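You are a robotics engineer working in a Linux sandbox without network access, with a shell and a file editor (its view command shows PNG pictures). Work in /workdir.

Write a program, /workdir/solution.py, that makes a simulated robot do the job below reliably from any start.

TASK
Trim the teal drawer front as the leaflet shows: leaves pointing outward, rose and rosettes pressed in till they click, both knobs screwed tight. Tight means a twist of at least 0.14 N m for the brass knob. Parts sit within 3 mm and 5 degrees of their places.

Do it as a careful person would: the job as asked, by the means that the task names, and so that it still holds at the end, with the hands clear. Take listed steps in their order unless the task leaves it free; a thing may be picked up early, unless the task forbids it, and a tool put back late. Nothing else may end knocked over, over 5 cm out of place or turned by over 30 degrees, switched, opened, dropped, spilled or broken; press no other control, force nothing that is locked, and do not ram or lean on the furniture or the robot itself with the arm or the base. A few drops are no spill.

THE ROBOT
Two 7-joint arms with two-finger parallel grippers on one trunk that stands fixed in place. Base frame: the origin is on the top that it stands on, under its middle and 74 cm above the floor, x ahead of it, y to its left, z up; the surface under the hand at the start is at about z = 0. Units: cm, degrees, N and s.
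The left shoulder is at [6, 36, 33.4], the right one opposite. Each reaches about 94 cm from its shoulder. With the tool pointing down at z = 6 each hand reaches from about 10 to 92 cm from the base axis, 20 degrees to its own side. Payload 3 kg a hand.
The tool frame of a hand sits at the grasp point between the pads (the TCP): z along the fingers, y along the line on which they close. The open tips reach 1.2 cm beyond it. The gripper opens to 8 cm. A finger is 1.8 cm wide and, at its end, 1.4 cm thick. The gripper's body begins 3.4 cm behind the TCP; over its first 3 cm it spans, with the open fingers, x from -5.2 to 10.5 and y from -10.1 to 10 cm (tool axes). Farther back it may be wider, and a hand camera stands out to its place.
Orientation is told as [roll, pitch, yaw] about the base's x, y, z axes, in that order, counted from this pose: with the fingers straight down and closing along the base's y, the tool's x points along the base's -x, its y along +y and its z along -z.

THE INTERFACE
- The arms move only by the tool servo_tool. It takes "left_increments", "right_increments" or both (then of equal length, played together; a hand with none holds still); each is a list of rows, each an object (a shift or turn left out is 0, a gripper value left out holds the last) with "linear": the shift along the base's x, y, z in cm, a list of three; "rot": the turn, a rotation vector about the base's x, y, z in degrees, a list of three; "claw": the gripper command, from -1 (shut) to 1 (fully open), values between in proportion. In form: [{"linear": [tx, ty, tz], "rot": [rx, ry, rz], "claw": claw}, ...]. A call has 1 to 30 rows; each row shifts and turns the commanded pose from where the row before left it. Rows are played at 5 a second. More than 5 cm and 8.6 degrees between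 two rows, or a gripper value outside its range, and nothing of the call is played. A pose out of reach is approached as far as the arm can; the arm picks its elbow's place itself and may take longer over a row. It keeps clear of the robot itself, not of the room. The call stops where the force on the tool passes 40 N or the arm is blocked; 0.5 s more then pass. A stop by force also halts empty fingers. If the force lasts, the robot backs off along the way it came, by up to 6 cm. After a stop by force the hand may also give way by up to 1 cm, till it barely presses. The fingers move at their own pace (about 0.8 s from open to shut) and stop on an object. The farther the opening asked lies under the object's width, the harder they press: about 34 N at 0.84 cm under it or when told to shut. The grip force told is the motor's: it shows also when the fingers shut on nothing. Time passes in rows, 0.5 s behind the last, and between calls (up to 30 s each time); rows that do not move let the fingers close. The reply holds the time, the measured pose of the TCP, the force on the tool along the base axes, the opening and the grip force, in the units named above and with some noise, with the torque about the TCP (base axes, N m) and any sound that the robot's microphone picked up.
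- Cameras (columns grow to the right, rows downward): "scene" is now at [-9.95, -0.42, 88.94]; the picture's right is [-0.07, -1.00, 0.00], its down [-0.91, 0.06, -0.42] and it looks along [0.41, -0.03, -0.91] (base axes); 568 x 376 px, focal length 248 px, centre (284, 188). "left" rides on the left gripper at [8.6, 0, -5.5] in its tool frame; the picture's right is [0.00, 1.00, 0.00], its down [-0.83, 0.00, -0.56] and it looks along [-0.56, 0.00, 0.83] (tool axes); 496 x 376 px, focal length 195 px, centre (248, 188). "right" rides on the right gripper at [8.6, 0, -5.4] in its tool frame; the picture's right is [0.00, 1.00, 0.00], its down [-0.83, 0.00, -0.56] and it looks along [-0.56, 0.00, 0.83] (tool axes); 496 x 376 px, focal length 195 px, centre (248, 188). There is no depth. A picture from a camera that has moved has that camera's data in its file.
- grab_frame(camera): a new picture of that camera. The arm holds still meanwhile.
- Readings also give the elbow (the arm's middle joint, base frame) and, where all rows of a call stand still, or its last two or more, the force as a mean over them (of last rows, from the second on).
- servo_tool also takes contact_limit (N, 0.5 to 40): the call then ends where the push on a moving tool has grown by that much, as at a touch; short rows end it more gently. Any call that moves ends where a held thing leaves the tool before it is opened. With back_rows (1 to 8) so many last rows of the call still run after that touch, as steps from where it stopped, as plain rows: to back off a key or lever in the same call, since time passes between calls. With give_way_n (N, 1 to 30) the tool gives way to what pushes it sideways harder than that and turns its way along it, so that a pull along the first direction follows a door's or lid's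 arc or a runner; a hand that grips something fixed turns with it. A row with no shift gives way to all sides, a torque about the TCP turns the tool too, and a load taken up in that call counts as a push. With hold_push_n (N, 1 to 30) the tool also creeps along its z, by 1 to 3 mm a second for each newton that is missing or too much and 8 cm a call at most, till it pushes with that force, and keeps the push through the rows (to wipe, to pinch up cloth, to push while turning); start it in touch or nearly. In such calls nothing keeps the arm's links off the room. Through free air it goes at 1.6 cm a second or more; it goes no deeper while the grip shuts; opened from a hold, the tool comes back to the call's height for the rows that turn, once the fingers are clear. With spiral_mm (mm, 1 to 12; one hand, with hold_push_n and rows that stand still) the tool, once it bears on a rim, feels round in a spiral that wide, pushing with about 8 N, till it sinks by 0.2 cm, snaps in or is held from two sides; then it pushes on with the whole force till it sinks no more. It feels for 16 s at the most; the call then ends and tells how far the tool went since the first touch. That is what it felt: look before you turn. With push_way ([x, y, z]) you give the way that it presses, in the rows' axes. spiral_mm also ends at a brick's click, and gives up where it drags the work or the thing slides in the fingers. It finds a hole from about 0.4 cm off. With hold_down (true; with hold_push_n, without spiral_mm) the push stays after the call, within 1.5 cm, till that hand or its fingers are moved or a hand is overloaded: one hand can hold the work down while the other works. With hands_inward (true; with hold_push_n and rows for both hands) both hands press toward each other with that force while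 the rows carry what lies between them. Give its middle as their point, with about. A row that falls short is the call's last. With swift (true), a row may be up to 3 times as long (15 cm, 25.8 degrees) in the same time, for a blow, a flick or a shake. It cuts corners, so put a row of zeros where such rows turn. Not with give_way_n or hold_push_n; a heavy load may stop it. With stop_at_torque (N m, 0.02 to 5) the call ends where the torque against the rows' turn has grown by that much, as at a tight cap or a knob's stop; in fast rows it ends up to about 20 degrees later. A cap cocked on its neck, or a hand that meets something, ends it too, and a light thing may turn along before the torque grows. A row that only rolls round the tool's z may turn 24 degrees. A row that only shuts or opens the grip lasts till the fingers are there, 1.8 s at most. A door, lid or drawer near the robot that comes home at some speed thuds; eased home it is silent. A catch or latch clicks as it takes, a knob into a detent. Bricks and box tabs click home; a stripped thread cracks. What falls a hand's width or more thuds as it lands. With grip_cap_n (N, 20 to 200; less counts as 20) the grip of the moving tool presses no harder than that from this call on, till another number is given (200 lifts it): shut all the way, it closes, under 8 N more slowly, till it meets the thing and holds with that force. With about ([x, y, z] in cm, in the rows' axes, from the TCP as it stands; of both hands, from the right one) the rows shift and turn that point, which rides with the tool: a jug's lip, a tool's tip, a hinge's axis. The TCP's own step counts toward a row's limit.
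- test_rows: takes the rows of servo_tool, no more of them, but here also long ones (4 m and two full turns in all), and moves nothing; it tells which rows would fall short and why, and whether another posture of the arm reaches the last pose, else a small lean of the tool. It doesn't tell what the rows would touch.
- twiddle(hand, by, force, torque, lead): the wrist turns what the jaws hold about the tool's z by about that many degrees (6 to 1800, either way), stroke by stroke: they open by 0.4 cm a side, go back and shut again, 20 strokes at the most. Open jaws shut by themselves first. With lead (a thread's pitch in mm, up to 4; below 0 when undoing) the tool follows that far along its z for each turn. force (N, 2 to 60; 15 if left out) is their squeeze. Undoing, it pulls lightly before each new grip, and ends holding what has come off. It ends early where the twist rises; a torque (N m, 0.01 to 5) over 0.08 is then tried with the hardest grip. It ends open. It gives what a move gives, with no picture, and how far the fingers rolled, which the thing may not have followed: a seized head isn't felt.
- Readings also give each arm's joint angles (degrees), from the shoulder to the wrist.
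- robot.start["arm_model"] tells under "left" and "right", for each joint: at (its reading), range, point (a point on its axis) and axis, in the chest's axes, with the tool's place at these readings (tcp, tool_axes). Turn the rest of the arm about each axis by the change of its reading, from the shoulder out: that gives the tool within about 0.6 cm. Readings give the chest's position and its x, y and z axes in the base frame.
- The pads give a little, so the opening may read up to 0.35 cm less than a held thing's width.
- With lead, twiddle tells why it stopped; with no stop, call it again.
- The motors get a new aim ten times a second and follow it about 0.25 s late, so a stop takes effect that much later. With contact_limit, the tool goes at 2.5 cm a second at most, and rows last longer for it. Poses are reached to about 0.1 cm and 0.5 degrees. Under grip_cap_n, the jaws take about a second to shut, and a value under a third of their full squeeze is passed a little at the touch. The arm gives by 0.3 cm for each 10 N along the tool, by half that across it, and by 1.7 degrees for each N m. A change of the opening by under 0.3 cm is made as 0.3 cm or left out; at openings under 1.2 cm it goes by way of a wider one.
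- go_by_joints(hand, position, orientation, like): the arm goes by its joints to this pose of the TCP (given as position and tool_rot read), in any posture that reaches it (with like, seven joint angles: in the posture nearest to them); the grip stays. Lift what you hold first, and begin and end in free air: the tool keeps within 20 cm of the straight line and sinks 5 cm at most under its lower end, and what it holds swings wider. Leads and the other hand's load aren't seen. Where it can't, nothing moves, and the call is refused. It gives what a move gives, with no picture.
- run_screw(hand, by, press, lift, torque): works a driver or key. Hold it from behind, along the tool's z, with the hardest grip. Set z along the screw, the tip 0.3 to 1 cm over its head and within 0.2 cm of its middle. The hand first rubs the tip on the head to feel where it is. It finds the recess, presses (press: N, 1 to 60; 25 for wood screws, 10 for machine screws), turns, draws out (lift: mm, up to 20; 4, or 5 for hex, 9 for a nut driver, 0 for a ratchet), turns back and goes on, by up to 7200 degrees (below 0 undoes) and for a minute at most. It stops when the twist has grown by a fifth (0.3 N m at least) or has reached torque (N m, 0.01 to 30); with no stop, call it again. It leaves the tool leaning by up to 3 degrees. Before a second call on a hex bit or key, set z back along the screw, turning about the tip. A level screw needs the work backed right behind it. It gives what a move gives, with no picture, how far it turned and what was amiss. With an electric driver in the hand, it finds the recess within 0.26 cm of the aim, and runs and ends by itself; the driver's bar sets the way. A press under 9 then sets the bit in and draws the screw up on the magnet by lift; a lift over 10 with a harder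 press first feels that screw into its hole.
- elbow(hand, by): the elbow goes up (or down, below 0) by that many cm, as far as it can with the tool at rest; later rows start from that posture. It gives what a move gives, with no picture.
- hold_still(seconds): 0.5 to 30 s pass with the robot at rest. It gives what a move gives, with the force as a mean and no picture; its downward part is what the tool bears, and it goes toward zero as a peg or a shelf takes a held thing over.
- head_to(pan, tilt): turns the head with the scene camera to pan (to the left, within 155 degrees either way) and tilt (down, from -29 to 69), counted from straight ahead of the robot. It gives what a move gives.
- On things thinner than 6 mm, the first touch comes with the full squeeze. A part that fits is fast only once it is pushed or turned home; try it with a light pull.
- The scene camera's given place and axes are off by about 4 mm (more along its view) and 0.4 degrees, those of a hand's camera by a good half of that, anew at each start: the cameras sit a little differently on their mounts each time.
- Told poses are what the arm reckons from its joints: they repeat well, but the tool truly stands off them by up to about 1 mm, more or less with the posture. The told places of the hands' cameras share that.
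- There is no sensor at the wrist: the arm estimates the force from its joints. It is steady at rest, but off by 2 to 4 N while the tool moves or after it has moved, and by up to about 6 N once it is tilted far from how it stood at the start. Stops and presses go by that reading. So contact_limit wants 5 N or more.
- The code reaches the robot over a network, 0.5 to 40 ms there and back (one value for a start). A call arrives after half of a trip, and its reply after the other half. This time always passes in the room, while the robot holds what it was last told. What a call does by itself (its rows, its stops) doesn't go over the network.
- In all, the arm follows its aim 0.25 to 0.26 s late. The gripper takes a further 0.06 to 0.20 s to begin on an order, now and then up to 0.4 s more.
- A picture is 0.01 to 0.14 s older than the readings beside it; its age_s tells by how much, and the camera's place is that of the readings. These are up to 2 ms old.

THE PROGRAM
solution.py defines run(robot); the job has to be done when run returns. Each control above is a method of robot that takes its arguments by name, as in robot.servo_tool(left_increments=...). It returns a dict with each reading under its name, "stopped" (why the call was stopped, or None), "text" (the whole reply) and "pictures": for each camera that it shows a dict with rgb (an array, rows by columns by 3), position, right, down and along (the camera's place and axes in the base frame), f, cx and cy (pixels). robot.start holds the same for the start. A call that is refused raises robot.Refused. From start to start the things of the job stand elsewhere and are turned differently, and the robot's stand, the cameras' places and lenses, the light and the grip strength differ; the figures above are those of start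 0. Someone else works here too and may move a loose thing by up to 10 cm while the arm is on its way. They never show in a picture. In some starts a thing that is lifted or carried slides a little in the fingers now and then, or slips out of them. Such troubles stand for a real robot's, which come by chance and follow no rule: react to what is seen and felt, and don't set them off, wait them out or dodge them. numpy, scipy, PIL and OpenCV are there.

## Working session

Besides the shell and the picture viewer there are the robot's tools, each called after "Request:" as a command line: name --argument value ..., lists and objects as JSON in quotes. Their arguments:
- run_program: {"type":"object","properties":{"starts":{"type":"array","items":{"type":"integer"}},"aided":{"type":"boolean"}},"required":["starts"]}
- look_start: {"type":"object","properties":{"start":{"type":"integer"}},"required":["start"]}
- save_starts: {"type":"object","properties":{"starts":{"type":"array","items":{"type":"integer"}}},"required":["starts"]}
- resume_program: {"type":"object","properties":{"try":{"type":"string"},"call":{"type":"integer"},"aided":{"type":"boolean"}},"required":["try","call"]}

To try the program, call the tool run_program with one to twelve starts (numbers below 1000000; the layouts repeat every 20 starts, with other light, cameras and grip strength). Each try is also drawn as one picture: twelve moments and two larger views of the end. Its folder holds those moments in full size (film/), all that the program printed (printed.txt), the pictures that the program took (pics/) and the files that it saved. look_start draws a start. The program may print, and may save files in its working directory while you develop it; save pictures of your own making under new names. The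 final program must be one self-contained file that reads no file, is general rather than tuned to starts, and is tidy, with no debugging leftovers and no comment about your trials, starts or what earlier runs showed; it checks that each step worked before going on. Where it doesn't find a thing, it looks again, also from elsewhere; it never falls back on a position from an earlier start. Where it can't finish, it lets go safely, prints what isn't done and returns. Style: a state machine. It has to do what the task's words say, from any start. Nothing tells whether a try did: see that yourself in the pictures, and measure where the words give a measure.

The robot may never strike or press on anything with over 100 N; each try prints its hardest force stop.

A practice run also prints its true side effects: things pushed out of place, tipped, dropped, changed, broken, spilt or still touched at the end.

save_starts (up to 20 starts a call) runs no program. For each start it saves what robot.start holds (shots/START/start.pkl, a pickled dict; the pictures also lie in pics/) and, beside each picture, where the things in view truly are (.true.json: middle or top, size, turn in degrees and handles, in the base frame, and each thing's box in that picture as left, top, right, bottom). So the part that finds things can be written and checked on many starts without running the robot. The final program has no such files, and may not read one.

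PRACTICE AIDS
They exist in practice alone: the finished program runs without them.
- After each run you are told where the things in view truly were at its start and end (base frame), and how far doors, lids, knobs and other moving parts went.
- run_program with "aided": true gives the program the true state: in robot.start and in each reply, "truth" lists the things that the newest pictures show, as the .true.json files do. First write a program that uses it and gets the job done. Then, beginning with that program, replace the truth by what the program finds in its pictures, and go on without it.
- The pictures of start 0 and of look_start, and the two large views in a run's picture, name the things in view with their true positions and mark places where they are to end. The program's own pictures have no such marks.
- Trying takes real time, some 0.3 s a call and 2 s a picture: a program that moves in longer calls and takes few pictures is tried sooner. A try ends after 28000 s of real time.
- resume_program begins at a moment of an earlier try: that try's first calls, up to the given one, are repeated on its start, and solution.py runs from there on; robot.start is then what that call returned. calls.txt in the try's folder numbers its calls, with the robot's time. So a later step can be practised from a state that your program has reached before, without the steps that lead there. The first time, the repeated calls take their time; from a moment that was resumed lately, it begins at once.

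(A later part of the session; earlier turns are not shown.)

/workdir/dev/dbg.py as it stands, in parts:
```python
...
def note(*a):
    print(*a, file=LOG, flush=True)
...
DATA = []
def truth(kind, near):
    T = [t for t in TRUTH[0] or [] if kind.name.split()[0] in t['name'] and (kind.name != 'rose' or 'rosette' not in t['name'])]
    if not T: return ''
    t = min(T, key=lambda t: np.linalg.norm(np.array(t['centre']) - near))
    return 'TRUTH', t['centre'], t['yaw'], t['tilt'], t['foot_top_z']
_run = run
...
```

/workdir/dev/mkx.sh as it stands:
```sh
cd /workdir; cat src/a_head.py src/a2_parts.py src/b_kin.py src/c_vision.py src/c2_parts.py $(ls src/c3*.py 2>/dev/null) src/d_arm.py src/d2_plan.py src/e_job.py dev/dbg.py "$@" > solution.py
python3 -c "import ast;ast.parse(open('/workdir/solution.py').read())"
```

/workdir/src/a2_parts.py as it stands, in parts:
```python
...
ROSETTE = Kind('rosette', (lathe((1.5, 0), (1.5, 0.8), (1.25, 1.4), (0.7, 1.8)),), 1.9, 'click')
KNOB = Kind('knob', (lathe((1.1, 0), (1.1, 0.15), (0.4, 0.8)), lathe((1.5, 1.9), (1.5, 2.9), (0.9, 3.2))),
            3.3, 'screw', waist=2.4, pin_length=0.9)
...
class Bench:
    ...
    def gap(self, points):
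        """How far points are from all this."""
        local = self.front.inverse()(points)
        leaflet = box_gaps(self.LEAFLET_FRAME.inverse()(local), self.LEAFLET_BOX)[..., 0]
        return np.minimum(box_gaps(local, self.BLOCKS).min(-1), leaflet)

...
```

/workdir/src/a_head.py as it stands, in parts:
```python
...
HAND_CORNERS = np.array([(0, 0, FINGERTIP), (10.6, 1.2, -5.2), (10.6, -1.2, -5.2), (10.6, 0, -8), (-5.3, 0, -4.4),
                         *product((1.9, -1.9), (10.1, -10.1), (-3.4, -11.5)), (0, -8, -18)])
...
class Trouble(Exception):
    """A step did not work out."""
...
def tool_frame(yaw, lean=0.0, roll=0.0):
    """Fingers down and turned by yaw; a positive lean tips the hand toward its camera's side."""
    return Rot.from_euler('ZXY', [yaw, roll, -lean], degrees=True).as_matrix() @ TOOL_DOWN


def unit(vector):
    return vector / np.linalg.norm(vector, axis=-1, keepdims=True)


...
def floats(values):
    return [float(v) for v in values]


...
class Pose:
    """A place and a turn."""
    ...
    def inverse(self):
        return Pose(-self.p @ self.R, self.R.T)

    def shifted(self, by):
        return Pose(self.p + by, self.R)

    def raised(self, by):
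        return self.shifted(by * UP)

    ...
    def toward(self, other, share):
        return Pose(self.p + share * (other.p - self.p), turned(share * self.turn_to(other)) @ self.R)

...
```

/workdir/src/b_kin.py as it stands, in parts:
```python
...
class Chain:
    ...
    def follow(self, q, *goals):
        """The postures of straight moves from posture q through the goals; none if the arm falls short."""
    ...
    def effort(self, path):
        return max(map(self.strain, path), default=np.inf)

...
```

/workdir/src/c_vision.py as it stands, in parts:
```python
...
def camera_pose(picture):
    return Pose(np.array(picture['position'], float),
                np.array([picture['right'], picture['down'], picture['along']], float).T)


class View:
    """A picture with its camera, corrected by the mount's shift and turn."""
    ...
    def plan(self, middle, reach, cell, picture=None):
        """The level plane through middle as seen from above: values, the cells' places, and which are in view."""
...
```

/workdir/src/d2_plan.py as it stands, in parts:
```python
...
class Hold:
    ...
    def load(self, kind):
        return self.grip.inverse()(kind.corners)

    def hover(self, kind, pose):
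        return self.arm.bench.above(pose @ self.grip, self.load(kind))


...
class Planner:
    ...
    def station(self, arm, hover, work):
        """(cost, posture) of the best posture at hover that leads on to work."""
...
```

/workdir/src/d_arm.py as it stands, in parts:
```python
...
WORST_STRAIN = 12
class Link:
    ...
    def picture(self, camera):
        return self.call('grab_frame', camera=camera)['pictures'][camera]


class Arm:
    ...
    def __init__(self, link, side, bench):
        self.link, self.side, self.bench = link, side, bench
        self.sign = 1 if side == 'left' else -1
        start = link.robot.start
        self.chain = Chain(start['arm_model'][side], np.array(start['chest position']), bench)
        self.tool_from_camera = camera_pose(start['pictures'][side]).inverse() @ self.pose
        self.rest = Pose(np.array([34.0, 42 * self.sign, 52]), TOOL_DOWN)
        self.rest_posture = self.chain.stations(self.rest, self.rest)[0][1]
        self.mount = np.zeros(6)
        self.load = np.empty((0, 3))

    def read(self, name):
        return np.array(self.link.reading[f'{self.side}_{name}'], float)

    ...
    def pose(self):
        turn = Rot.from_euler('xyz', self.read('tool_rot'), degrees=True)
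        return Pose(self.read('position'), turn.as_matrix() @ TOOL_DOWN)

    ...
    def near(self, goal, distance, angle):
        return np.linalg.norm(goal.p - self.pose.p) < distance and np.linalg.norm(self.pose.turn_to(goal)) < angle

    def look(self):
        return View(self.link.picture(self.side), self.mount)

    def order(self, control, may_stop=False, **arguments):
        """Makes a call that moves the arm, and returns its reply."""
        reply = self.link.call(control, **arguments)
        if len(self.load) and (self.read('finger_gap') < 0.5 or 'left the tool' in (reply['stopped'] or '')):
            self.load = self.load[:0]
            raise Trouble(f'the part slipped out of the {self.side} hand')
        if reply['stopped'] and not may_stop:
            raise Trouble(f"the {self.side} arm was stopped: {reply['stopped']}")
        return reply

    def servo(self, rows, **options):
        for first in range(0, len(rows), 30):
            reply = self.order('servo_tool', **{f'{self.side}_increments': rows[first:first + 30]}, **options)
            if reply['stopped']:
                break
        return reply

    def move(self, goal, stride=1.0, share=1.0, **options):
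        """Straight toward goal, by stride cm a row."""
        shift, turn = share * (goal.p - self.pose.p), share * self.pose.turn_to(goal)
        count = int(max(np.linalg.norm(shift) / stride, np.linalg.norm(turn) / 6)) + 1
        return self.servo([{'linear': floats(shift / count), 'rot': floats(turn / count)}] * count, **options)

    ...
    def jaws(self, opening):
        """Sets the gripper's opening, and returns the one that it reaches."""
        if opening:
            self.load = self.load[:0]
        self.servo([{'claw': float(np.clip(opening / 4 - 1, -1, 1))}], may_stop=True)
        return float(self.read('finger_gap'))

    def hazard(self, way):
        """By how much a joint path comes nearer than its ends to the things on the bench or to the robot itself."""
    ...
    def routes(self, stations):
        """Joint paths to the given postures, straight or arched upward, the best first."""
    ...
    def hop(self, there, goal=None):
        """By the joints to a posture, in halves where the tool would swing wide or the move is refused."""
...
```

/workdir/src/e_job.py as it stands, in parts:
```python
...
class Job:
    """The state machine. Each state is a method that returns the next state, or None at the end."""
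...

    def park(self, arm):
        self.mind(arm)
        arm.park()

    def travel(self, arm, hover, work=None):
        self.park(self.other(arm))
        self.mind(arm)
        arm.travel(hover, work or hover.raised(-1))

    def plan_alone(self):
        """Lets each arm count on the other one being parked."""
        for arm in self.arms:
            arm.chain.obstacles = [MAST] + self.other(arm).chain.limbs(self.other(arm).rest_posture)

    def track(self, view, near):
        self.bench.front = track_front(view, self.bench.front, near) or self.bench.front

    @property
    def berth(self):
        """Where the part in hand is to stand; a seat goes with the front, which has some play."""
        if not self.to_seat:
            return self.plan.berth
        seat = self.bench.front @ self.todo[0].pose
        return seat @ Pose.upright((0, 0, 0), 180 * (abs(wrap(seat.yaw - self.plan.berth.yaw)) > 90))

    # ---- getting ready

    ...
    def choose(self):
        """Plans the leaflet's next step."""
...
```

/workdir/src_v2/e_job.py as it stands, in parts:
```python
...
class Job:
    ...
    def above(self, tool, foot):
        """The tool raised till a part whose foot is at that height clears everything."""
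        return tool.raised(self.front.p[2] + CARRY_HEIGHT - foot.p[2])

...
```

```bash
cd /workdir; for s in 2 3 4; do grep -h "^PLAN\|INSERT\|SPIRAL\|HOLES\|CHECK\|FEEL\|TROUBLE\|HOVER" runs/018_start$s/log.txt | tr '\n' ' ' | sed "s/PLAN/\n/g; s/second None berth//g; s/'TRUTH', //g; s/  */ /g" | cut -c1-330; done; echo; grep -B12 -A3 TROUBLE runs/018_start3/log.txt | cut -c1-200;  grep -B12 -A3 TROUBLE runs/018_start4/log.txt | cut -c1-200
```

```text
 rose0 left [ 33.07 -33.51 2.66] [0. 0. 1.35] yaw -1 lean 0 [31.1 -2.5 3.3] cpu 3 HOVER [-0.1 -0.05 0. ] -0.6 0.91 HOLES [[-0.07, 0.0, 0.0]] INSERT [0. 0.04 0.68] SPIRAL [0. 0.03 0.12] CHECK [0.06 0.01 0. ] -0.0 0.96 ([31.0, -2.5, 4.2], -90.0, 0, [2.5, 5.9]) FEEL 0.09 
 leaf1 left [40.53 20.75 2.73] [-0.7 0. 1.35] yaw 2 lean 0 [30.9 -8.2 3.3] cpu 4 HOVER [0.02 0.19 0. ] -0.3 0.91 HOLES [[-0.18, -0.02, -0.0], [-0.19, -0.03, 0.0]] INSERT [0.01 0.05 0.84] SPIRAL [0.13 0.27 0.04] CHECK [0.04 0. 0. ] 0.2 0.8 ([31.0, -7.9, 3.5], -90.0, 0, [2.5, 4.5]) FEEL 0.0 
 leaf2 right [40.58 25.84 2.73] [-0.7 0. 1.35] yaw 1 lean 0 [30.9 3. 3.3] cpu 5 HOVER [0.09 0.11 0. ] -0.1 0.94 HOLES [[-0.19, 0.01, 0.0], [-0.22, -0.02, 0.0]] INSERT [-0. -0.02 0.85] SPIRAL [ 0.01 -0.1 0.11] CHECK [ 0.07 -0.03 0. ] -0.5 0.87 ([31.0, 2.9, 3.5], 90.0, 0, [2.5, 4.5]) FEEL -0.03 
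 rosette3 left [ 25.55 -26.38 2.66] [0. 0. 1.35] yaw -61 lean 0 [25.2 7.6 3.3] cpu 11 HOVER [-0.15 -0.22 0. ] -0.6 0.92 HOLES [[-0.01, -0.01, 0.0]] INSERT [ 0.08 -0. 0.66] SPIRAL [ 0.06 0.05 -0.04] CHECK [ 0.01 -0.02 0. ] -0.0 0.98 ([24.9, 7.5, 3.9], -89.0, 0, [2.5, 5.2]) FEEL 0.09 
 rosette4 left [ 33.16 -26.44 2.66] [0. 0. 1.35] yaw -1 lean 0 [ 24.8 -12.6 3.3] cpu 13 HOVER [-0.21 -0.12 0. ] -0.6 0.79 HOLES [[-0.06, -0.01, 0.0]] INSERT [0.01 0.02 0.65] SPIRAL [-0.15 0.06 0.1 ] CHECK [ 0.02 -0.02 0. ] -0.0 1.0 ([24.9, -12.5, 3.9], -89.0, 0, [2.5, 5.2]) FEEL 0.1 
 rosette5 left [ 25.5 -33.44 2.66] [0. 0. 1.35] yaw 149 lean 0 [37. 7.4 3.3] cpu 18 HOVER [-0.14 -0.04 0. ] -0.6 1.0 HOLES [[0.02, -0.03, 0.0]] INSERT [0.04 0.03 0.14] CHECK [0.02 0.02 0. ] -0.0 1.0 ([36.9, 7.5, 3.9], -90.0, 0, [2.5, 5.2]) FEEL 0.09 
 rosette6 right [ 25.43 -40.52 2.66] [-0. -0.15 1.49] yaw -91 lean -8 [ 36.6 -12.5 3.3] cpu 29 HOVER [ 0.29 -0.13 0. ] -0.6 0.93 HOLES [[-0.0, 0.2, 0.0]] INSERT [ 0.02 -0.02 0.09] CHECK [ 0.02 -0.03 0. ] -0.0 0.98 ([36.9, -12.5, 3.9], -90.0, 0, [2.5, 5.2]) FEEL 0.05 
 long7 right [33.34 36.02 2.73] [0. 0. 1.35] yaw 180 lean 0 [25.1 -2.3 3.3] cpu 31 HOVER [-0. -0.04 0. ] 179.4 0.87 HOLES [[0.44, -0.02, 0.0], [0.33, -0.05, 0.0]] INSERT [0.05 0.05 0.96] SPIRAL [-0.04 -0.07 0.14] CHECK [0.06 0.01 0. ] 0.2 0.95 ([24.9, -2.5, 3.6], -90.0, 0, [2.5, 4.7]) FEEL -0.03 
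 long8 right [33.33 30.95 2.73] [0. 0. 1.35] yaw 180 lean 0 [37. -2.6 3.3] cpu 31 HOVER [0. 0.06 0. ] 179.4 0.86 HOLES [[0.4, -0.02, 0.0], [0.28, -0.01, 0.0]] INSERT [-0.03 -0.04 0.84] SPIRAL [-0.04 -0.03 0.11] CHECK [ 0.04 -0. 0. ] 0.1 0.95 ([36.9, -2.5, 3.6], -90.0, 0, [2.5, 4.7]) FEEL -0.03 
 short9 right [29.37 20.82 2.73] [1.9 0. 1.35] yaw 0 lean 0 [ 30.9 -12.4 3.3] cpu 33 HOVER [0. 0.17 0. ] -0.8 0.84 HOLES [[0.13, 0.03, 0.0], [0.08, 0.04, 0.0]] INSERT [0. 0.09 1.27] SPIRAL [-0.09 0.01 0.18] CHECK [ 0.07 -0.01 0. ] -0.2 0.94 ([30.9, -12.5, 3.6], 0.0, 0, [2.5, 4.7]) FEEL -0.01 
 short10 right [29.31 25.91 2.73] [1.9 0. 1.35] yaw -1 lean 0 [31.2 7.5 3.3] cpu 34 HOVER [0. 0.06 0. ] -0.6 0.83 HOLES [[0.21, 0.04, 0.0], [0.17, 0.04, 0.0]] INSERT [ 0.01 -0.03 0.11] CHECK [ 0.09 -0. 0. ] -0.1 0.93 ([31.0, 7.5, 3.6], 0.0, 0, [2.5, 4.7]) FEEL -0.01 
 knob11 right [ 40.61 -26.62 2.66] [0. 0. 2.6] yaw -1 lean 0 [31.1 12.7 3.3] cpu 35 HOVER [-0.09 0.02 0. ] -0.6 0.89 HOLES [[0.05, 0.04, 0.0]] INSERT [-0. -0. 0.6] CHECK [ 0.17 -0.15 0. ] -0.0 0.82 ([31.1, 12.6, 4.5], -85.0, 0, [2.4, 6.6]) FEEL 0.03 
 knob12 left [ 40.58 -33.59 2.66] [0. 0. 2.6] yaw -1 lean 0 [ 30.7 -17.7 3.3] cpu 36 HOVER [-0.22 0.05 0. ] -0.6 0.8 HOLES [[0.06, -0.01, 0.0]] INSERT [-0. -0. 0.85] SPIRAL [-0.04 0.1 0.59] CHECK [-0.09 0.12 0. ] -0.0 0.8 ([30.9, -17.7, 4.5], -85.0, 0, [2.4, 6.6]) FEEL 0.09 

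 rose0 left [ 27.99 -28.46 2.76] [0. 0. 1.35] yaw 0 lean 0 [25.9 2.5 3.4] cpu 3 HOVER [-0.01 -0.07 0. ] 0.2 0.77 HOLES [[-0.03, -0.0, 0.0]] INSERT [-0. -0.05 0.62] SPIRAL [-0.04 0.12 0.13] CHECK [0.06 0. 0. ] -0.0 0.98 ([26.0, 2.6, 4.2], -90.0, 0, [2.5, 5.9]) FEEL 0.02 
 leaf1 right [35.7 31.02 2.76] [-0.7 0. 1.35] yaw -179 lean 0 [25.9 -3.1 3.4] cpu 4 HOVER [-0.34 0.01 0. ] 0.1 1.0 HOLES [[-0.03, 0.04, 0.0], [-0.02, 0.05, 0.0]] INSERT [-0.01 0.04 -0.07] CHECK [-0.03 0.03 0. ] 0.6 0.91 ([26.0, -2.9, 3.5], -90.0, 0, [2.5, 4.5]) FEEL -0.04 
 leaf2 right [35.72 25.94 2.76] [-0.7 0. 1.35] yaw 2 lean 0 [25.9 8.2 3.4] cpu 5 HOVER [-0.16 0.15 0. ] -0.0 0.92 HOLES [[-0.18, -0.01, 0.0], [-0.18, -0.0, 0.0]] INSERT [0.06 0.04 0.89] SPIRAL [-0.11 -0.27 -0. ] CHECK [0.12 0.03 0. ] 0.3 0.84 ([25.9, 8.0, 3.5], 90.0, 0, [2.5, 4.5]) FEEL -0.02 
 rosette3 left [ 28.01 -21.39 2.76] [0. 0. 1.35] yaw 0 lean 0 [19.8 12.6 3.4] cpu 33 HOVER [-0.09 -0.12 0. ] 0.2 0.67 HOLES [[0.04, -0.03, 0.0]] INSERT [ 0.04 -0.04 0.16] CHECK [ 0.08 -0.03 0. ] -0.0 1.0 ([19.9, 12.6, 3.9], -106.0, 0, [2.5, 5.2]) FEEL 0.01 
 rosette4 left [ 20.37 -21.42 2.76] [0. 0. 1.35] yaw 0 lean 0 [19.9 -7.4 3.4] cpu 36 HOVER [ 0.11 -0.11 0. ] 0.2 0.9 HOLES [[-0.06, -0.0, 0.0]] INSERT [-0.03 -0.02 0.68] SPIRAL [ 0.08 -0.02 0.1 ] CHECK [0.07 0.02 0. ] 0.0 1.0 ([20.0, -7.4, 3.9], -90.0, 0, [2.5, 5.2]) FEEL 0.02 
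 rosette5 left [ 20.43 -28.47 2.76] [0. 0. 1.35] yaw -180 lean 0 [31.8 12.6 3.4] cpu 40 TROUBLE approach rosette5 Trouble('the left arm finds no way to [ 20. -28. 10.]') 

 rose0 left [ 33.03 -23.59 2.75] [0. 0. 1.35] yaw 0 lean 0 [31.1 7.4 3.4] cpu 3 HOVER [-0.09 0.13 0. ] -0.1 0.85 HOLES [[-0.04, 0.03, 0.0]] INSERT [ 0.03 -0.01 0.34] SPIRAL [-0.09 0.08 0.38] CHECK [0.04 0.02 0. ] -0.0 0.97 ([30.9, 7.6, 4.2], -96.0, 0, [2.5, 5.9]) FEEL -0.0 
 leaf1 left [40.63 30.89 2.7 ] [-0.7 0. 1.5] yaw 2 lean 0 [30.8 2. 3.4] cpu 4 HOVER [-0.01 0.14 0. ] -0.8 0.91 HOLES [[-0.2, -0.01, 0.0], [-0.21, 0.02, 0.0]] INSERT [ 0.06 -0.02 -0.05] CHECK [ 0.1 -0.01 0. ] -0.2 0.9 ([30.9, 2.1, 3.5], -90.0, 0, [2.5, 4.5]) FEEL -0.08 
 leaf2 right [40.64 35.98 2.7 ] [-0.7 0. 1.5] yaw 2 lean 0 [30.8 13.3 3.4] cpu 5 HOVER [ 0.15 -0.06 0. ] -0.1 0.91 HOLES [[-0.2, -0.0, 0.0], [-0.17, -0.01, 0.0]] INSERT [0.06 0.01 0.75] SPIRAL [-0.06 0.15 -0.07] CHECK [0.07 0.02 0. ] -0.0 0.84 ([30.9, 13.0, 3.5], 90.0, 0, [2.5, 4.5]) FEEL -0.04 
 rosette3 right [ 33.06 -16.5 2.75] [0. 0. 1.35] yaw -120 lean 0 [25. 17.5 3.4] cpu 14 HOVER [ 0. -0.11 0. ] -0.1 0.93 HOLES [[0.01, 0.07, -0.0]] INSERT [-0.04 -0.02 0.11] CHECK [ 0.01 -0.01 0. ] -0.0 1.0 ([24.9, 17.5, 3.9], -90.0, 0, [2.5, 5.2]) FEEL 0.01 
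 rosette4 left [ 25.5 -23.58 2.75] [0. 0. 1.35] yaw 0 lean 0 [25. -2.5 3.4] cpu 16 HOVER [-0.13 0.17 0. ] -0.1 0.84 HOLES [[-0.02, 0.0, 0.0]] INSERT [0.04 0.01 0.72] SPIRAL [0.15 0.05 0.14] CHECK [0.08 0.03 0. ] 0.0 1.0 ([24.9, -2.4, 3.9], -81.0, 0, [2.5, 5.2]) FEEL -0.01 
 rosette5 left [ 25.49 -16.52 2.75] [0. 0. 1.35] yaw 0 lean 0 [36.8 17.6 3.4] cpu 17 HOVER [-0.11 0.08 0. ] -0.1 0.95 HOLES [[-0.01, -0.01, 0.0]] INSERT [-0. -0.02 0.05] CHECK [0.01 0.01 0. ] 0.0 0.81 ([37.0, 17.6, 3.9], -90.0, 0, [2.5, 5.2]) FEEL -0.02 
 rosette6 left [ 25.48 -30.66 2.75] [0. 0. 1.35] yaw 180 lean 0 [36.8 -2.4 3.4] cpu 18 HOVER [-0.06 0.19 0. ] -0.1 0.95 HOLES [[0.02, 0.01, 0.0]] INSERT [0.07 0.01 0.69] SPIRAL [-0.04 0.01 0.13] CHECK [-0. 0.03 0. ] 0.0 1.0 ([36.9, -2.4, 3.9], -89.0, 0, [2.5, 5.2]) FEEL -0.0 
 long7 left [33.19 46.13 2.7 ] [0. 0. 1.5] yaw 0 lean 0 [24.9 7.6 3.4] cpu 23 HOVER [ 0. -0.11 0. ] -180.0 0.86 HOLES [[0.22, 0.0, 0.0], [0.23, 0.0, -0.0]] INSERT [ 0. -0.03 0.7 ] SPIRAL [ 0.14 -0.04 -0.08] CHECK [-0.02 0.08 0. ] -0.3 0.94 ([24.9, 7.6, 3.6], 90.0, 0, [2.5, 4.7]) FEEL -0.05 
 long8 left [33.29 41.04 2.7 ] [0. 0. 1.5] yaw 180 lean 0 [36.8 7.6 3.4] cpu 27 HOVER [-0. -0.04 0. ] 180.0 0.89 HOLES [[0.11, 0.02, 0.0], [0.11, 0.02, 0.0]] INSERT [0.09 0.01 0.65] SPIRAL [ 0.1 0.01 -0.05] CHECK [0.05 0.1 0. ] -0.3 0.94 ([36.9, 7.5, 3.6], -90.0, 0, [2.5, 4.7]) FEEL -0.06 
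 short9 right [29.3 35.98 2.7 ] [1.9 0. 1.5] yaw 180 lean 0 [30.9 -2.5 3.4] cpu 31 TROUBLE approach short9 Trouble('the right arm finds no way to [27. 36. 10.]') 

178  303.6 go_by l 20.1 -25.18 9.85 | -0.3 0.3 -147.1 F 0.2 -0.1 -0.1 g 4.3 0.1 [58, 34, 20, 109, -18, 40, -58]  
   REFUSED go_by_joints it found no way there; nothing moved [ 20.2 -26.3   9.8] [ 58.  36.  21. 106. -19.  41. -69.]
179  304.5 go_by l 20.15 -25.76 9.9 | -0.3 0.3 -152.6 F 0.5 -0.7 0.3 g 4.3 0.0 [57, 35, 21, 108, -19, 41, -63]  
   REFUSED go_by_joints it found no way there; nothing moved [ 20.2 -26.3   9.8] [ 58.  36.  21. 106. -19.  41. -69.]
180  306.6 go_by l 26.17 -36.77 32.07 | 23.0 -1.5 -153.6 F 1.4 -1.9 0.7 g 4.3 0.1 [57, 28, 21, 90, -19, 42, -67]  
181  307.7 go_by l 26.41 -38.22 32.34 | 22.4 5.9 -171.3 F 1.1 -1.6 0.4 g 4.3 0.1 [56, 31, 24, 86, -22, 44, -85]  
   REFUSED go_by_joints it found no way there; nothing moved [ 20.4 -28.5   9.8] [ 58.  39.  22. 101. -20.  44. -90.]
   REFUSED go_by_joints it found no way there; nothing moved [ 23.7 -34.3  20.4] [ 57.  35.  23.  93. -21.  44. -88.]
182  309.3 go_by l 28.02 -40.07 36.09 | 26.8 6.0 -169.9 F 0.7 -2.1 -0.7 g 4.3 0.0 [56, 32, 24, 80, -22, 44, -85]  
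   REFUSED go_by_joints it found no way there; nothing moved [ 24.3 -35.2  19. ] [ 57.  38.  22.  91. -20.  44. -89.]
183  310.2 go_by l 26.4 -38.09 27.41 | 19.2 4.9 -173.3 F 0.7 -1.8 0.2 g 4.3 0.1 [55, 35, 24, 86, -22, 43, -87]  
   REFUSED go_by_joints it found no way there; nothing moved [ 24.3 -35.2  19. ] [ 57.  38.  22.  91. -20.  44. -89.]
TROUBLE approach rosette5 Trouble('the left arm finds no way to [ 20. -28.  10.]')
184  312.9 go_by l 54.06 7.27 46.12 | 13.3 4.6 -86.1 F 1.0 -0.7 1.0 g 4.3 0.1 [29, -6, 5, 108, -12, 70, -49]  
185  314.8 go_by l 33.95 41.97 51.94 | -0.2 -0.2 0.2 F 0.4 -0.4 0.4 g 4.3 0.1 [-12, -48, 0, 132, 0, 95, -12]  
293  455.9 go_by r 48.39 18.67 27.88 | -0.3 3.9 135.9 F 1.1 -0.2 1.4 g 2.69 0.1 [44, 29, 12, 87, -10, 66, -77]  
   REFUSED go_by_joints it found no way there; nothing moved [27.4 36.  10. ] [  64.   54.   13.   72.  -13.   56. -100.]
294  457.0 go_by r 39.3 28.86 19.34 | 0.1 2.1 158.1 F 1.3 -0.5 1.2 g 2.69 0.0 [53, 41, 14, 80, -13, 61, -88]  
   REFUSED go_by_joints it found no way there; nothing moved [27.4 36.  10. ] [  64.   54.   13.   72.  -13.   56. -100.]
295  457.9 go_by r 33.56 32.92 14.7 | 0.1 0.7 169.0 F 1.7 -0.9 1.4 g 2.69 0.0 [58, 48, 14, 76, -13, 58, -94]  
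   REFUSED go_by_joints it found no way there; nothing moved [27.4 36.  10. ] [  64.   54.   13.   72.  -13.   56. -100.]
296  458.9 go_by r 35.44 37.05 20.54 | -7.4 2.1 168.7 F 0.9 -0.4 0.0 g 2.69 0.1 [58, 49, 15, 67, -14, 58, -94]  
297  459.7 go_by r 30.97 39.51 17.21 | -7.4 2.0 176.5 F 0.7 -0.4 0.6 g 2.69 0.0 [63, 53, 14, 64, -14, 57, -99]  
   REFUSED go_by_joints it found no way there; nothing moved [27.4 36.  10. ] [  64.   54.   13.   72.  -13.   56. -100.]
298  460.5 go_by r 29.14 37.95 13.57 | -4.1 1.5 177.9 F 1.2 0.2 0.6 g 2.69 0.1 [63, 53, 14, 69, -14, 56, -99]  
   REFUSED go_by_joints it found no way there; nothing moved [27.4 36.  10. ] [  64.   54.   13.   72.  -13.   56. -100.]
   REFUSED go_by_joints it found no way there; nothing moved [32.  42.2 31.2] [ 63.  45.  14.  61. -14.  56. -99.]
TROUBLE approach short9 Trouble('the right arm finds no way to [27. 36. 10.]')
299  462.8 go_by r 56.47 -6.42 43.54 | -5.1 4.5 89.7 F 2.1 -0.1 -0.1 g 2.69 0.1 [28, 3, 4, 100, -7, 75, -56]  
300  464.9 go_by r 33.99 -42.01 51.98 | 0.1 -0.2 -0.1 F 1.0 -0.8 1.1 g 2.69 0.1 [-11, -47, 0, 132, 0, 95, -12]  
```

```bash
cd /workdir && python3 - <<'E'
s=open('src/d_arm.py').read()
a=s.index('    def travel(self'); b=s.index('    def park(self')
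s=s[:a]+'''    def porch(self, pose):
        """The pose moved away from the other arm's column, near which joint moves are refused."""
        outward = (pose.p - self.chain.shoulder * [1, -1, 1]) * [1, 1, 0]
        return pose.shifted(unit(outward) * max(0, 29 - np.linalg.norm(outward)))

    def glide(self, hover, work, strain):
        """Straight to hover, if that way is free and ends in a posture not much worse than the best one."""
        path = self.chain.follow(self.posture, hover)
        onward = path and self.chain.follow(path[-1], work)
        if not onward or self.hazard(path) or self.chain.effort(path + onward) > strain + 3:
            return False
        self.move(hover, 2.5, may_stop=True)
        return self.near(hover, 0.5, 3) and bool(self.chain.follow(self.posture, work))

    def travel(self, hover, work):
        """Through free air above the things to hover, in a posture that leads straight on to work."""
        stations = [station for station in self.chain.stations(hover, work) if station[0] < WORST_STRAIN]
        if not stations:
            raise Trouble(f'the {self.side} arm does not reach {np.round(work.p)}')
        if len(self.load) and self.glide(hover, work, stations[0][0]):
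            return
        if not self.near(self.porch(self.pose), 1, 1):
            self.move(self.porch(self.pose), 2.5)
        ways_in = [(strain, self.chain.follow(q, self.porch(hover))) for strain, q in stations]
        goal = self.porch(hover) if all(path for _, path in ways_in) else hover
        stations = stations if goal is hover else [(strain, path[-1]) for strain, path in ways_in]
        for choice in range(3):
            way = self.routes(stations)[choice]
            if all(self.hop(q) for q in way[1:-1]) and self.hop(way[-1], goal):
                if not self.near(hover, 0.5, 3):
                    self.move(hover, 2.5)
                return
            if self.glide(hover, work, stations[0][0]):
                return
        raise Trouble(f'the {self.side} arm finds no way to {np.round(hover.p)}')

'''+s[b:]
s=s.replace('''    def order(self, control''','''    def facing(self, spot, turn, distance):
        """The tool pose with this turn whose camera has a spot, that far away, in the clear part of its picture."""
        return Pose(spot - turn @ self.camera(distance * unit(np.array([0, -0.3, 1]))), turn)

    def order(self, control''')
s=s.replace("self.tool_from_camera = camera_pose(start['pictures'][side]).inverse() @ self.pose","self.camera = self.pose.inverse() @ camera_pose(start['pictures'][side])")
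open('src/d_arm.py','w').write(s)
s=open('src/e_job.py').read()
s=s.replace('''    @property
    def berth(self):''','''    def look_round(self, spot):
        """Close views of a spot from all the sides that the arm best placed for it can reach."""
        self.plan_alone()
        tours = []
        for arm in self.arms:
            stops = []
            for yaw in (-135, -45, 45, 135):
                tools = (arm.facing(spot, tool_frame(yaw + off, lean), 13)
                         for lean, off in product((22, 8, -10), (0, 25, -25)))
                tools = (max(tool, self.bench.above(tool, arm.load), key=lambda pose: pose.p[2]) for tool in tools)
                stops += islice((tool for tool in tools if self.bench.gap(tool(HAND_CORNERS)).min() > 2
                                 and self.planner.station(arm, tool, tool.raised(-1))[0] < 4), 1)
            tours.append((sum(2 + tool.R[2, 0] for tool in stops), arm, stops))
        _, arm, stops = max(tours, key=lambda tour: tour[0])
        arm.jaws(8)
        views = []
        for tool in stops:
            self.travel(arm, tool)
            views.append(arm.look())
        return views

    @property
    def berth(self):''')
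open('src/e_job.py','w').write(s)
E
cat > dev/drops.py <<'E'


def _rest_views(job):
    for arm in job.arms: job.park(arm); arm.jaws(8)
    v = [View(job.link.picture('scene'))]; tr = list(TRUTH[0] or [])
    for arm in job.arms:
        v.append(arm.look()); tr += TRUTH[0] or []
    return v, tr
def _pack(v): return (v.picture, (v.camera.p, v.camera.R))
def run(robot):
    job = Job(robot); rng = np.random.default_rng(int(abs(robot.start['pictures']['scene']['position'][0]) * 1e4))
    state = job.locate
    while state != job.choose: state = state()
    v, tr = _rest_views(job); DATA.append(dict(what='reference', views=[_pack(x) for x in v], truth=tr))
    known = []
    try:
      while job.todo:
        job.troubles = 0; n = len(job.todo)
        kind = job.todo[0].kind
        drop = rng.random() < (0.6 if kind is ROSETTE else 0.8)
        job.arm = job.arms[0]
        try:
            state = job.choose()
            if state != job.approach: job.todo.pop(0); continue
            while state != (job.carry if drop or kind is KNOB else job.choose): state = state()
            if not (drop or kind is KNOB): continue
            arm, hold = job.arm, job.plan.hold
            a, b = arm.pose, hold.hover(kind, job.berth)
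            for _ in range(30):
                share = rng.uniform(0.08, 1)
                at = a.toward(b, share).shifted([rng.normal() * 5 + 2, rng.normal() * 3, 0])
                if rng.random() < 0.2: at = a.shifted([rng.uniform(-3, 14), rng.normal() * 8, 0])
                if all(np.linalg.norm((at.p - k)[:2]) > 9 for k in known) and arm.chain.effort(arm.chain.follow(arm.posture, at)) < 10: break
            lead = unit(b.p - a.p) * rng.choice([0, 1.2, 2.5])
            arm.move(at.shifted(-lead), 2.5); arm.load = arm.load[:0]
            arm.servo([{'linear': floats(lead), 'claw': 1.0}, {'linear': floats(lead)}], may_stop=True)
        except Trouble as e:
            note('DEV', e); arm = job.arm; arm.jaws(6); arm.load = arm.load[:0]
            arm.move(arm.pose.raised(max(0.1, 10 - arm.pose.p[2])), may_stop=True)
        if job.plan and job.plan.part in job.bench.loose: job.bench.loose.remove(job.plan.part)
        if len(job.todo) == n: job.todo.pop(0)
        at = arm.pose.p
        try:
            v, tr = _rest_views(job)
            name = kind.name.split()[0]
            T = [t for t in tr if name in t['name'] and (name != 'rose' or 'rosette' not in t['name'])]
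            T = [t for t in T if all(np.linalg.norm(np.array(t['centre']) - k) > 1.0 for k in known) and all(p.kind is not kind or np.linalg.norm((p.pose.p - t['centre'])[:2]) > 0.8 for p in job.bench.parts)]
            rec = dict(what='drop', kind=kind.name, rest=[_pack(x) for x in v], truth=tr, at=at, front=(job.bench.front.p, job.bench.front.R), parts=[(p.kind.name, p.pose.p, p.pose.R) for p in job.bench.parts], target=T[0] if T else None, views=[])
            DATA.append(rec); note('DROPPED', kind.name, at.round(1), T[:1])
            if T:
                known.append(np.array(T[0]['centre']))
                rec['spot'] = known[-1] + [rng.normal() * 0.5, rng.normal() * 0.5, 0]
                rec['views'] = [_pack(x) for x in job.look_round(rec['spot'])]
        except Trouble as e:
            note('DEV2', e)
    finally:
        pickle.dump(DATA, open('data.pkl', 'wb'))
E
bash dev/mkx.sh dev/drops.py
```

```text
(no output)
```

Request:
run_program --starts '[20,21,22,23,24,25,26,27]' --aided true

```text
start 20: the program ran to its end; ended at 812 s after 539 calls; force stops 0; side effects: none; picture: runs/019_start20/film.png
truly, at the start (base frame, cm): long beaded moulding middle [28.5, 36.0, 3.0], turned 0.0 degrees; long beaded moulding middle [28.5, 31.0, 3.0], turned 0.0 degrees; short beaded moulding middle [24.5, 26.0, 3.0], turned 0.0 degrees; short beaded moulding middle [24.5, 21.0, 3.0], turned 0.0 degrees; cast leaf middle [35.4, 26.0, 2.9], turned 0.0 degrees; cast leaf middle [35.4, 21.0, 2.9], turned 0.0 degrees; small cast rosette middle [20.5, -26.5, 3.3], turned -90.0 degrees; small cast rosette middle [20.5, -33.5, 3.3], turned -90.0 degrees; small cast rosette middle [28.0, -26.5, 3.3], turned -90.0 degrees; large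 cast rose middle [28.0, -33.5, 3.6], turned -90.0 degrees; brass knob middle [35.5, -26.5, 3.9], turned -90.0 degrees; brass knob middle [35.5, -33.5, 3.9], turned -90.0 degrees; drawer front leaflet middle [61.5, -2.8, 13.3], turned -90.0 degrees; trim carrying board middle [32.5, -2.5, 1.4], turned -90.0 degrees; drawer front middle [26.0, -2.5, 2.4], turned -90.0 degrees
truly, at the end (base frame, cm): long beaded moulding middle [37.2, 35.9, 3.6], turned -65.0 degrees; long beaded moulding middle [28.7, 33.2, 3.8], turned 10.0 degrees; short beaded moulding middle [32.1, 17.5, 2.4], turned 0.0 degrees; short beaded moulding middle [21.3, 20.5, 3.8], turned 91.0 degrees; cast leaf middle [20.1, 4.7, 4.3], turned 85.0 degrees; cast leaf middle [31.3, 4.0, 4.2], turned -73.0 degrees; small cast rosette middle [24.7, -25.1, 3.9], turned -94.0 degrees; small cast rosette middle [20.5, -33.5, 3.3], turned -90.0 degrees; small cast rosette middle [31.2, -31.0, 4.1], turned -89.0 degrees; small cast rosette middle [28.1, -26.5, 3.3], turned -90.0 degrees; large cast rose middle [28.0, -14.8, 5.0], turned -88.0 degrees; brass knob middle [38.4, -22.0, 3.6], turned -163.0 degrees; brass knob middle [40.9, -31.2, 3.6], turned -147.0 degrees; trim carrying board middle [32.5, -2.5, 1.4], turned -90.0 degrees; drawer front middle [26.0, -2.5, 2.4], turned -90.0 degrees; drawer front leaflet middle [61.5, -2.8, 13.3], turned -90.0 degrees

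start 21: the program ran to its end; ended at 789 s after 500 calls; force stops 0; side effects: none; picture: runs/019_start21/film.png
truly, at the start (base frame, cm): long beaded moulding middle [28.5, 31.0, 3.0], turned 0.0 degrees; long beaded moulding middle [28.5, 26.0, 3.0], turned 0.0 degrees; short beaded moulding middle [24.5, 21.0, 3.0], turned 0.0 degrees; short beaded moulding middle [24.5, 16.0, 3.0], turned 0.0 degrees; cast leaf middle [35.3, 21.0, 2.9], turned 0.0 degrees; cast leaf middle [35.3, 16.0, 2.9], turned 0.0 degrees; small cast rosette middle [20.5, -31.5, 3.3], turned -90.0 degrees; small cast rosette middle [28.0, -31.5, 3.3], turned -90.0 degrees; large cast rose middle [28.0, -38.5, 3.6], turned -90.0 degrees; brass knob middle [35.5, -31.5, 3.9], turned -90.0 degrees; brass knob middle [35.5, -38.5, 3.9], turned -90.0 degrees; drawer front leaflet middle [61.0, -7.5, 13.3], turned -90.0 degrees; trim carrying board middle [32.5, -7.5, 1.4], turned -90.0 degrees
truly, at the end (base frame, cm): long beaded moulding middle [14.4, 11.9, 2.2], turned 0.0 degrees; long beaded moulding middle [28.6, 13.4, 3.3], turned 0.0 degrees; short beaded moulding middle [35.4, 22.8, 3.8], turned 0.0 degrees; short beaded moulding middle [24.5, 16.1, 3.0], turned 0.0 degrees; cast leaf middle [26.0, -2.1, 3.5], turned 90.0 degrees; cast leaf middle [39.6, -18.1, 2.5], turned 120.0 degrees; small cast rosette middle [20.5, -31.5, 3.3], turned -90.0 degrees; small cast rosette middle [20.5, -38.5, 3.3], turned -90.0 degrees; small cast rosette middle [26.2, -34.4, 4.1], turned -90.0 degrees; small cast rosette middle [22.5, -2.4, 4.6], turned -94.0 degrees; large cast rose middle [33.8, -21.7, 5.0], turned -90.0 degrees; brass knob middle [34.1,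 2.7, 5.4], turned -90.0 degrees; brass knob middle [44.1, -36.2, 3.6], turned -90.0 degrees; trim carrying board middle [32.5, -7.5, 1.4], turned -90.0 degrees; drawer front middle [26.0, -7.5, 2.4], turned -90.0 degrees; drawer front leaflet middle [61.0, -7.5, 13.3], turned -90.0 degrees

start 22: the program ran to its end; ended at 709 s after 477 calls; force stops 0; side effects: none; picture: runs/019_start22/film.png
truly, at the start (base frame, cm): long beaded moulding middle [33.5, 36.0, 3.0], turned 0.0 degrees; long beaded moulding middle [33.5, 31.0, 3.0], turned 0.0 degrees; short beaded moulding middle [29.5, 26.0, 3.0], turned 0.0 degrees; short beaded moulding middle [29.5, 21.0, 3.0], turned 0.0 degrees; cast leaf middle [40.3, 26.0, 2.9], turned 0.0 degrees; cast leaf middle [40.3, 21.0, 2.9], turned 0.0 degrees; small cast rosette middle [25.5, -26.5, 3.3], turned -90.0 degrees; small cast rosette middle [25.5, -33.5, 3.3], turned -90.0 degrees; small cast rosette middle [25.5, -40.5, 3.3], turned -90.0 degrees; small cast rosette middle [33.0, -26.5, 3.3], turned -90.0 degrees; large cast rose middle [33.0, -33.5, 3.6], turned -90.0 degrees; brass knob middle [40.5, -26.5, 3.9], turned -90.0 degrees; brass knob middle [40.5, -33.5, 3.9], turned -90.0 degrees; drawer front leaflet middle [66.4, -0.3, 13.3], turned -90.0 degrees; trim carrying board middle [37.5, -2.5, 1.4], turned -90.0 degrees; drawer front middle [31.0, -2.5, 2.4], turned -90.0 degrees
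truly, at the end (base frame, cm): long beaded moulding middle [37.6, 17.7, 2.5], turned 0.0 degrees; short beaded moulding middle [30.9, 7.4, 3.6], turned 0.0 degrees; cast leaf middle [34.3, 2.5, 4.3], turned -57.0 degrees; cast leaf middle [47.5, 20.1, 2.5], turned 25.0 degrees; small cast rosette middle [28.4, -13.1, 4.6], turned -94.0 degrees; small cast rosette middle [24.5, -22.9, 2.8], turned -92.0 degrees; small cast rosette middle [36.9, -12.6, 3.9], turned -90.0 degrees; brass knob middle [42.6, -8.0, 3.7], turned 151.0 degrees; brass knob middle [33.6, -35.1, 4.8], turned -89.0 degrees; drawer front middle [30.9, -2.6, 2.4], turned -90.0 degrees; trim carrying board middle [37.5, -2.5, 1.4], turned -90.0 degrees

start 23: the program ran to its end; ended at 810 s after 533 calls; force stops 0; side effects: none; picture: runs/019_start23/film.png
truly, at the start (base frame, cm): long beaded moulding middle [28.5, 41.0, 3.0], turned 0.0 degrees; long beaded moulding middle [28.5, 36.0, 3.0], turned 0.0 degrees; short beaded moulding middle [24.5, 31.0, 3.0], turned 0.0 degrees; short beaded moulding middle [24.5, 26.0, 3.0], turned 0.0 degrees; cast leaf middle [35.3, 31.0, 2.9], turned 0.0 degrees; cast leaf middle [35.3, 26.0, 2.9], turned 0.0 degrees; small cast rosette middle [20.5, -21.5, 3.3], turned -90.0 degrees; small cast rosette middle [20.5, -28.5, 3.3], turned -90.0 degrees; small cast rosette middle [20.5, -35.5, 3.3], turned -90.0 degrees; small cast rosette middle [28.0, -21.5, 3.3], turned -90.0 degrees; large cast rose middle [28.0, -28.5, 3.6], turned -90.0 degrees; brass knob middle [35.5, -21.5, 3.9], turned -90.0 degrees; brass knob middle [35.5, -28.5, 3.9], turned -90.0 degrees; drawer front leaflet middle [61.4, 1.4, 13.3], turned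 -91.0 degrees; trim carrying board middle [32.5, 2.5, 1.4], turned -90.0 degrees; drawer front middle [26.0, 2.5, 2.4], turned -90.0 degrees
truly, at the end (base frame, cm): long beaded moulding middle [31.3, 36.9, 3.8], turned 13.0 degrees; long beaded moulding middle [17.8, 24.9, 2.4], turned -28.0 degrees; short beaded moulding middle [24.5, 31.0, 3.0], turned 0.0 degrees; short beaded moulding middle [38.0, 0.5, 2.2], turned -88.0 degrees; cast leaf middle [33.0, 16.5, 4.3], turned 55.0 degrees; cast leaf middle [23.1, 13.5, 4.1], turned -63.0 degrees; small cast rosette middle [23.8, -26.2, 4.1], turned -90.0 degrees; small cast rosette middle [20.5, -35.5, 3.3], turned -90.0 degrees; small cast rosette middle [19.9, 12.5, 3.9], turned -90.0 degrees; large cast rose middle [28.0, -12.4, 5.0], turned -90.0 degrees; brass knob middle [32.7, -31.7, 4.8], turned 105.0 degrees; drawer front middle [26.0, 2.5, 2.4], turned -90.0 degrees; trim carrying board middle [32.5, 2.5, 1.4], turned -90.0 degrees; drawer front leaflet middle [61.4, 1.4, 13.3], turned -91.0 degrees

start 24: the program ran to its end; ended at 729 s after 508 calls; force stops 0; side effects: none; picture: runs/019_start24/film.png
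truly, at the start (base frame, cm): long beaded moulding middle [33.5, 46.0, 3.0], turned 0.0 degrees; long beaded moulding middle [33.5, 41.0, 3.0], turned 0.0 degrees; short beaded moulding middle [29.5, 36.0, 3.0], turned 0.0 degrees; short beaded moulding middle [29.5, 31.0, 3.0], turned 0.0 degrees; cast leaf middle [40.3, 36.0, 2.9], turned 0.0 degrees; cast leaf middle [40.3, 31.0, 2.9], turned 0.0 degrees; small cast rosette middle [25.5, -16.5, 3.3], turned -90.0 degrees; small cast rosette middle [25.5, -23.5, 3.3], turned -90.0 degrees; small cast rosette middle [25.5, -30.5, 3.3], turned -90.0 degrees; small cast rosette middle [33.0, -16.5, 3.3], turned -90.0 degrees; large cast rose middle [33.0, -23.5, 3.6], turned -90.0 degrees; brass knob middle [40.5, -16.5, 3.9], turned -90.0 degrees; brass knob middle [40.5, -23.5, 3.9], turned -90.0 degrees; drawer front leaflet middle [66.0, 7.5, 13.3], turned -90.0 degrees; trim carrying board middle [37.5, 7.5, 1.4], turned -90.0 degrees; drawer front middle [31.0, 7.5, 2.4], turned -90.0 degrees
truly, at the end (base frame, cm): long beaded moulding middle [25.0, 7.6, 3.6], turned 90.0 degrees; long beaded moulding middle [29.9, 27.4, 2.4], turned 0.0 degrees; short beaded moulding middle [44.9, 21.3, 2.6], turned 0.0 degrees; short beaded moulding middle [35.8, 8.5, 4.4], turned 0.0 degrees; cast leaf middle [31.0, 13.0, 3.5], turned 89.0 degrees; cast leaf middle [32.3, 19.6, 4.3], turned -40.0 degrees; small cast rosette middle [25.5, -16.5, 3.3], turned -90.0 degrees; small cast rosette middle [25.3, -22.2, 4.0], turned -89.0 degrees; small cast rosette middle [35.5, -25.2, 4.1], turned -90.0 degrees; small cast rosette middle [22.5, 3.8, 4.7], turned -90.0 degrees; large cast rose middle [32.9, -12.2, 4.2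], turned 154.0 degrees; brass knob middle [42.1, -7.2, 3.6], turned -89.0 degrees; brass knob middle [45.3, -20.9, 2.8], turned -125.0 degrees; trim carrying board middle [37.5, 7.5, 1.4], turned -90.0 degrees; drawer front middle [31.0, 7.6, 2.4], turned -90.0 degrees; drawer front leaflet middle [66.0, 7.5, 13.3], turned -90.0 degrees

start 25: the program ran to its end; ended at 792 s after 544 calls; force stops 1, the hardest at 40 N; side effects: none; picture: runs/019_start25/film.png
truly, at the start (base frame, cm): long beaded moulding middle [33.5, 41.0, 3.0], turned 0.0 degrees; long beaded moulding middle [33.5, 36.0, 3.0], turned 0.0 degrees; short beaded moulding middle [29.5, 31.0, 3.0], turned 0.0 degrees; short beaded moulding middle [29.5, 26.0, 3.0], turned 0.0 degrees; cast leaf middle [40.3, 31.0, 2.9], turned 0.0 degrees; cast leaf middle [40.3, 26.0, 2.9], turned 0.0 degrees; small cast rosette middle [25.5, -21.5, 3.3], turned -90.0 degrees; small cast rosette middle [25.5, -28.5, 3.3], turned -90.0 degrees; small cast rosette middle [25.5, -35.5, 3.3], turned -90.0 degrees; small cast rosette middle [33.0, -21.5, 3.3], turned -90.0 degrees; large cast rose middle [33.0, -28.5, 3.6], turned -90.0 degrees; brass knob middle [40.5, -21.5, 3.9], turned -90.0 degrees; brass knob middle [40.5, -28.5, 3.9], turned -90.0 degrees; drawer front leaflet middle [66.0, 2.5, 13.3], turned -90.0 degrees; trim carrying board middle [37.5, 2.5, 1.4], turned -90.0 degrees
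truly, at the end (base frame, cm): long beaded moulding middle [35.0, 22.7, 3.2], turned 3.0 degrees; long beaded moulding middle [38.6, 29.1, 3.4], turned 14.0 degrees; short beaded moulding middle [28.2, 34.8, 3.8], turned 1.0 degrees; short beaded moulding middle [29.5, 25.9, 3.0], turned -2.0 degrees; cast leaf middle [31.0, 8.0, 3.5], turned 90.0 degrees; cast leaf middle [44.2, 21.4, 2.4], turned -3.0 degrees; small cast rosette middle [27.6, 8.2, 4.7], turned -90.0 degrees; small cast rosette middle [25.7, -27.3, 4.1], turned -119.0 degrees; small cast rosette middle [36.9, -7.4, 3.9], turned -91.0 degrees; small cast rosette middle [24.9, -7.4, 3.9], turned -89.0 degrees; large cast rose middle [-6.1, -5.2, 1.8], turned 125.0 degrees; brass knob middle [27.1, -4.1, 5.4], turned -91.0 degrees; brass knob middle [40.5, -25.1, 4.8], turned -90.0 degrees; trim carrying board middle [37.5, 2.5, 1.4], turned -90.0 degrees; drawer front middle [30.9, 2.6, 2.4], turned -90.0 degrees; drawer front leaflet middle [66.0, 2.5, 13.3], turned -90.0 degrees

start 26: the program ran to its end; ended at 764 s after 493 calls; force stops 0; side effects: none; picture: runs/019_start26/film.png
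truly, at the start (base frame, cm): long beaded moulding middle [33.5, 31.0, 3.0], turned 0.0 degrees; long beaded moulding middle [33.5, 26.0, 3.0], turned 0.0 degrees; short beaded moulding middle [29.5, 21.0, 3.0], turned 0.0 degrees; short beaded moulding middle [29.5, 16.0, 3.0], turned 0.0 degrees; cast leaf middle [40.3, 21.0, 2.9], turned 0.0 degrees; cast leaf middle [40.3, 16.0, 2.9], turned 0.0 degrees; small cast rosette middle [25.5, -31.5, 3.3], turned -90.0 degrees; small cast rosette middle [25.5, -38.5, 3.3], turned -90.0 degrees; small cast rosette middle [33.0, -31.5, 3.3], turned -90.0 degrees; large cast rose middle [33.0, -38.5, 3.6], turned -90.0 degrees; brass knob middle [40.5, -31.5, 3.9], turned -90.0 degrees; brass knob middle [40.5, -38.5, 3.9], turned -90.0 degrees; drawer front leaflet middle [66.0, -7.5, 13.3], turned -90.0 degrees; trim carrying board middle [37.5, -7.5, 1.4], turned -90.0 degrees
truly, at the end (base frame, cm): long beaded moulding middle [36.2, -2.5, 4.0], turned -69.0 degrees; long beaded moulding middle [44.2, 22.8, 3.2], turned 1.0 degrees; short beaded moulding middle [30.8, 2.5, 4.4], turned -2.0 degrees; short beaded moulding middle [36.5, 16.9, 3.8], turned 1.0 degrees; cast leaf middle [31.0, -2.0, 3.5], turned 90.0 degrees; cast leaf middle [38.4, 6.8, 4.3], turned -39.0 degrees; small cast rosette middle [25.0, -17.4, 3.9], turned -90.0 degrees; small cast rosette middle [37.0, 2.6, 3.9], turned -89.0 degrees; small cast rosette middle [37.0, -17.4, 3.9], turned -90.0 degrees; small cast rosette middle [0.1, -15.3, 1.5], turned 119.0 degrees; large cast rose middle [30.7, -34.1, 4.6], turned -156.0 degrees; brass knob middle [17.9, 4.1, 1.3], turned -91.0 degrees; brass knob middle [44.2, -27.2, 3.6], turned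 -91.0 degrees; trim carrying board middle [37.5, -7.5, 1.4], turned -90.0 degrees; drawer front middle [31.0, -7.4, 2.4], turned -90.0 degrees; drawer front leaflet middle [66.0, -7.5, 13.3], turned -90.0 degrees

start 27: the program ran to its end; ended at 716 s after 479 calls; force stops 0; side effects: none; picture: runs/019_start27/film.png
truly, at the start (base frame, cm): long beaded moulding middle [33.5, 36.0, 3.0], turned 0.0 degrees; long beaded moulding middle [33.5, 31.0, 3.0], turned 0.0 degrees; short beaded moulding middle [29.5, 26.0, 3.0], turned 0.0 degrees; short beaded moulding middle [29.5, 21.0, 3.0], turned 0.0 degrees; cast leaf middle [40.3, 26.0, 2.9], turned 0.0 degrees; cast leaf middle [40.3, 21.0, 2.9], turned 0.0 degrees; small cast rosette middle [25.5, -26.5, 3.3], turned -90.0 degrees; small cast rosette middle [25.5, -33.5, 3.3], turned -90.0 degrees; small cast rosette middle [25.5, -40.5, 3.3], turned -90.0 degrees; small cast rosette middle [33.0, -26.5, 3.3], turned -90.0 degrees; large cast rose middle [33.0, -33.5, 3.6], turned -90.0 degrees; brass knob middle [40.5, -26.5, 3.9], turned -90.0 degrees; brass knob middle [40.5, -33.5, 3.9], turned -90.0 degrees; drawer front leaflet middle [66.0, -2.5, 13.3], turned -90.0 degrees; trim carrying board middle [37.5, -2.5, 1.4], turned -90.0 degrees; drawer front middle [31.0, -2.5, 2.4], turned -90.0 degrees
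truly, at the end (base frame, cm): long beaded moulding middle [30.6, 23.8, 3.8], turned -2.0 degrees; long beaded moulding middle [12.2, 0.1, 0.7], turned 67.0 degrees; short beaded moulding middle [29.5, 26.1, 3.0], turned -2.0 degrees; short beaded moulding middle [29.5, 21.0, 3.0], turned 0.0 degrees; cast leaf middle [48.0, 23.7, 2.5], turned -126.0 degrees; cast leaf middle [31.0, 3.0, 3.5], turned 90.0 degrees; small cast rosette middle [25.0, -12.5, 3.9], turned -88.0 degrees; small cast rosette middle [37.0, 7.5, 3.9], turned -90.0 degrees; small cast rosette middle [49.6, -17.8, 2.8], turned -120.0 degrees; small cast rosette middle [31.4, -16.1, 4.7], turned -88.0 degrees; large cast rose middle [31.4, -31.1, 4.6], turned -99.0 degrees; brass knob middle [44.9, -29.6, 2.8], turned -132.0 degrees; brass knob middle [37.3, -25.3, 4.8], turned -90.0 degrees; drawer front middle [31.0, -2.5, 2.4], turned -90.0 degrees; trim carrying board middle [37.5, -2.5, 1.4], turned -90.0 degrees; drawer front leaflet middle [66.0, -2.5, 13.3], turned -90.0 degrees
```

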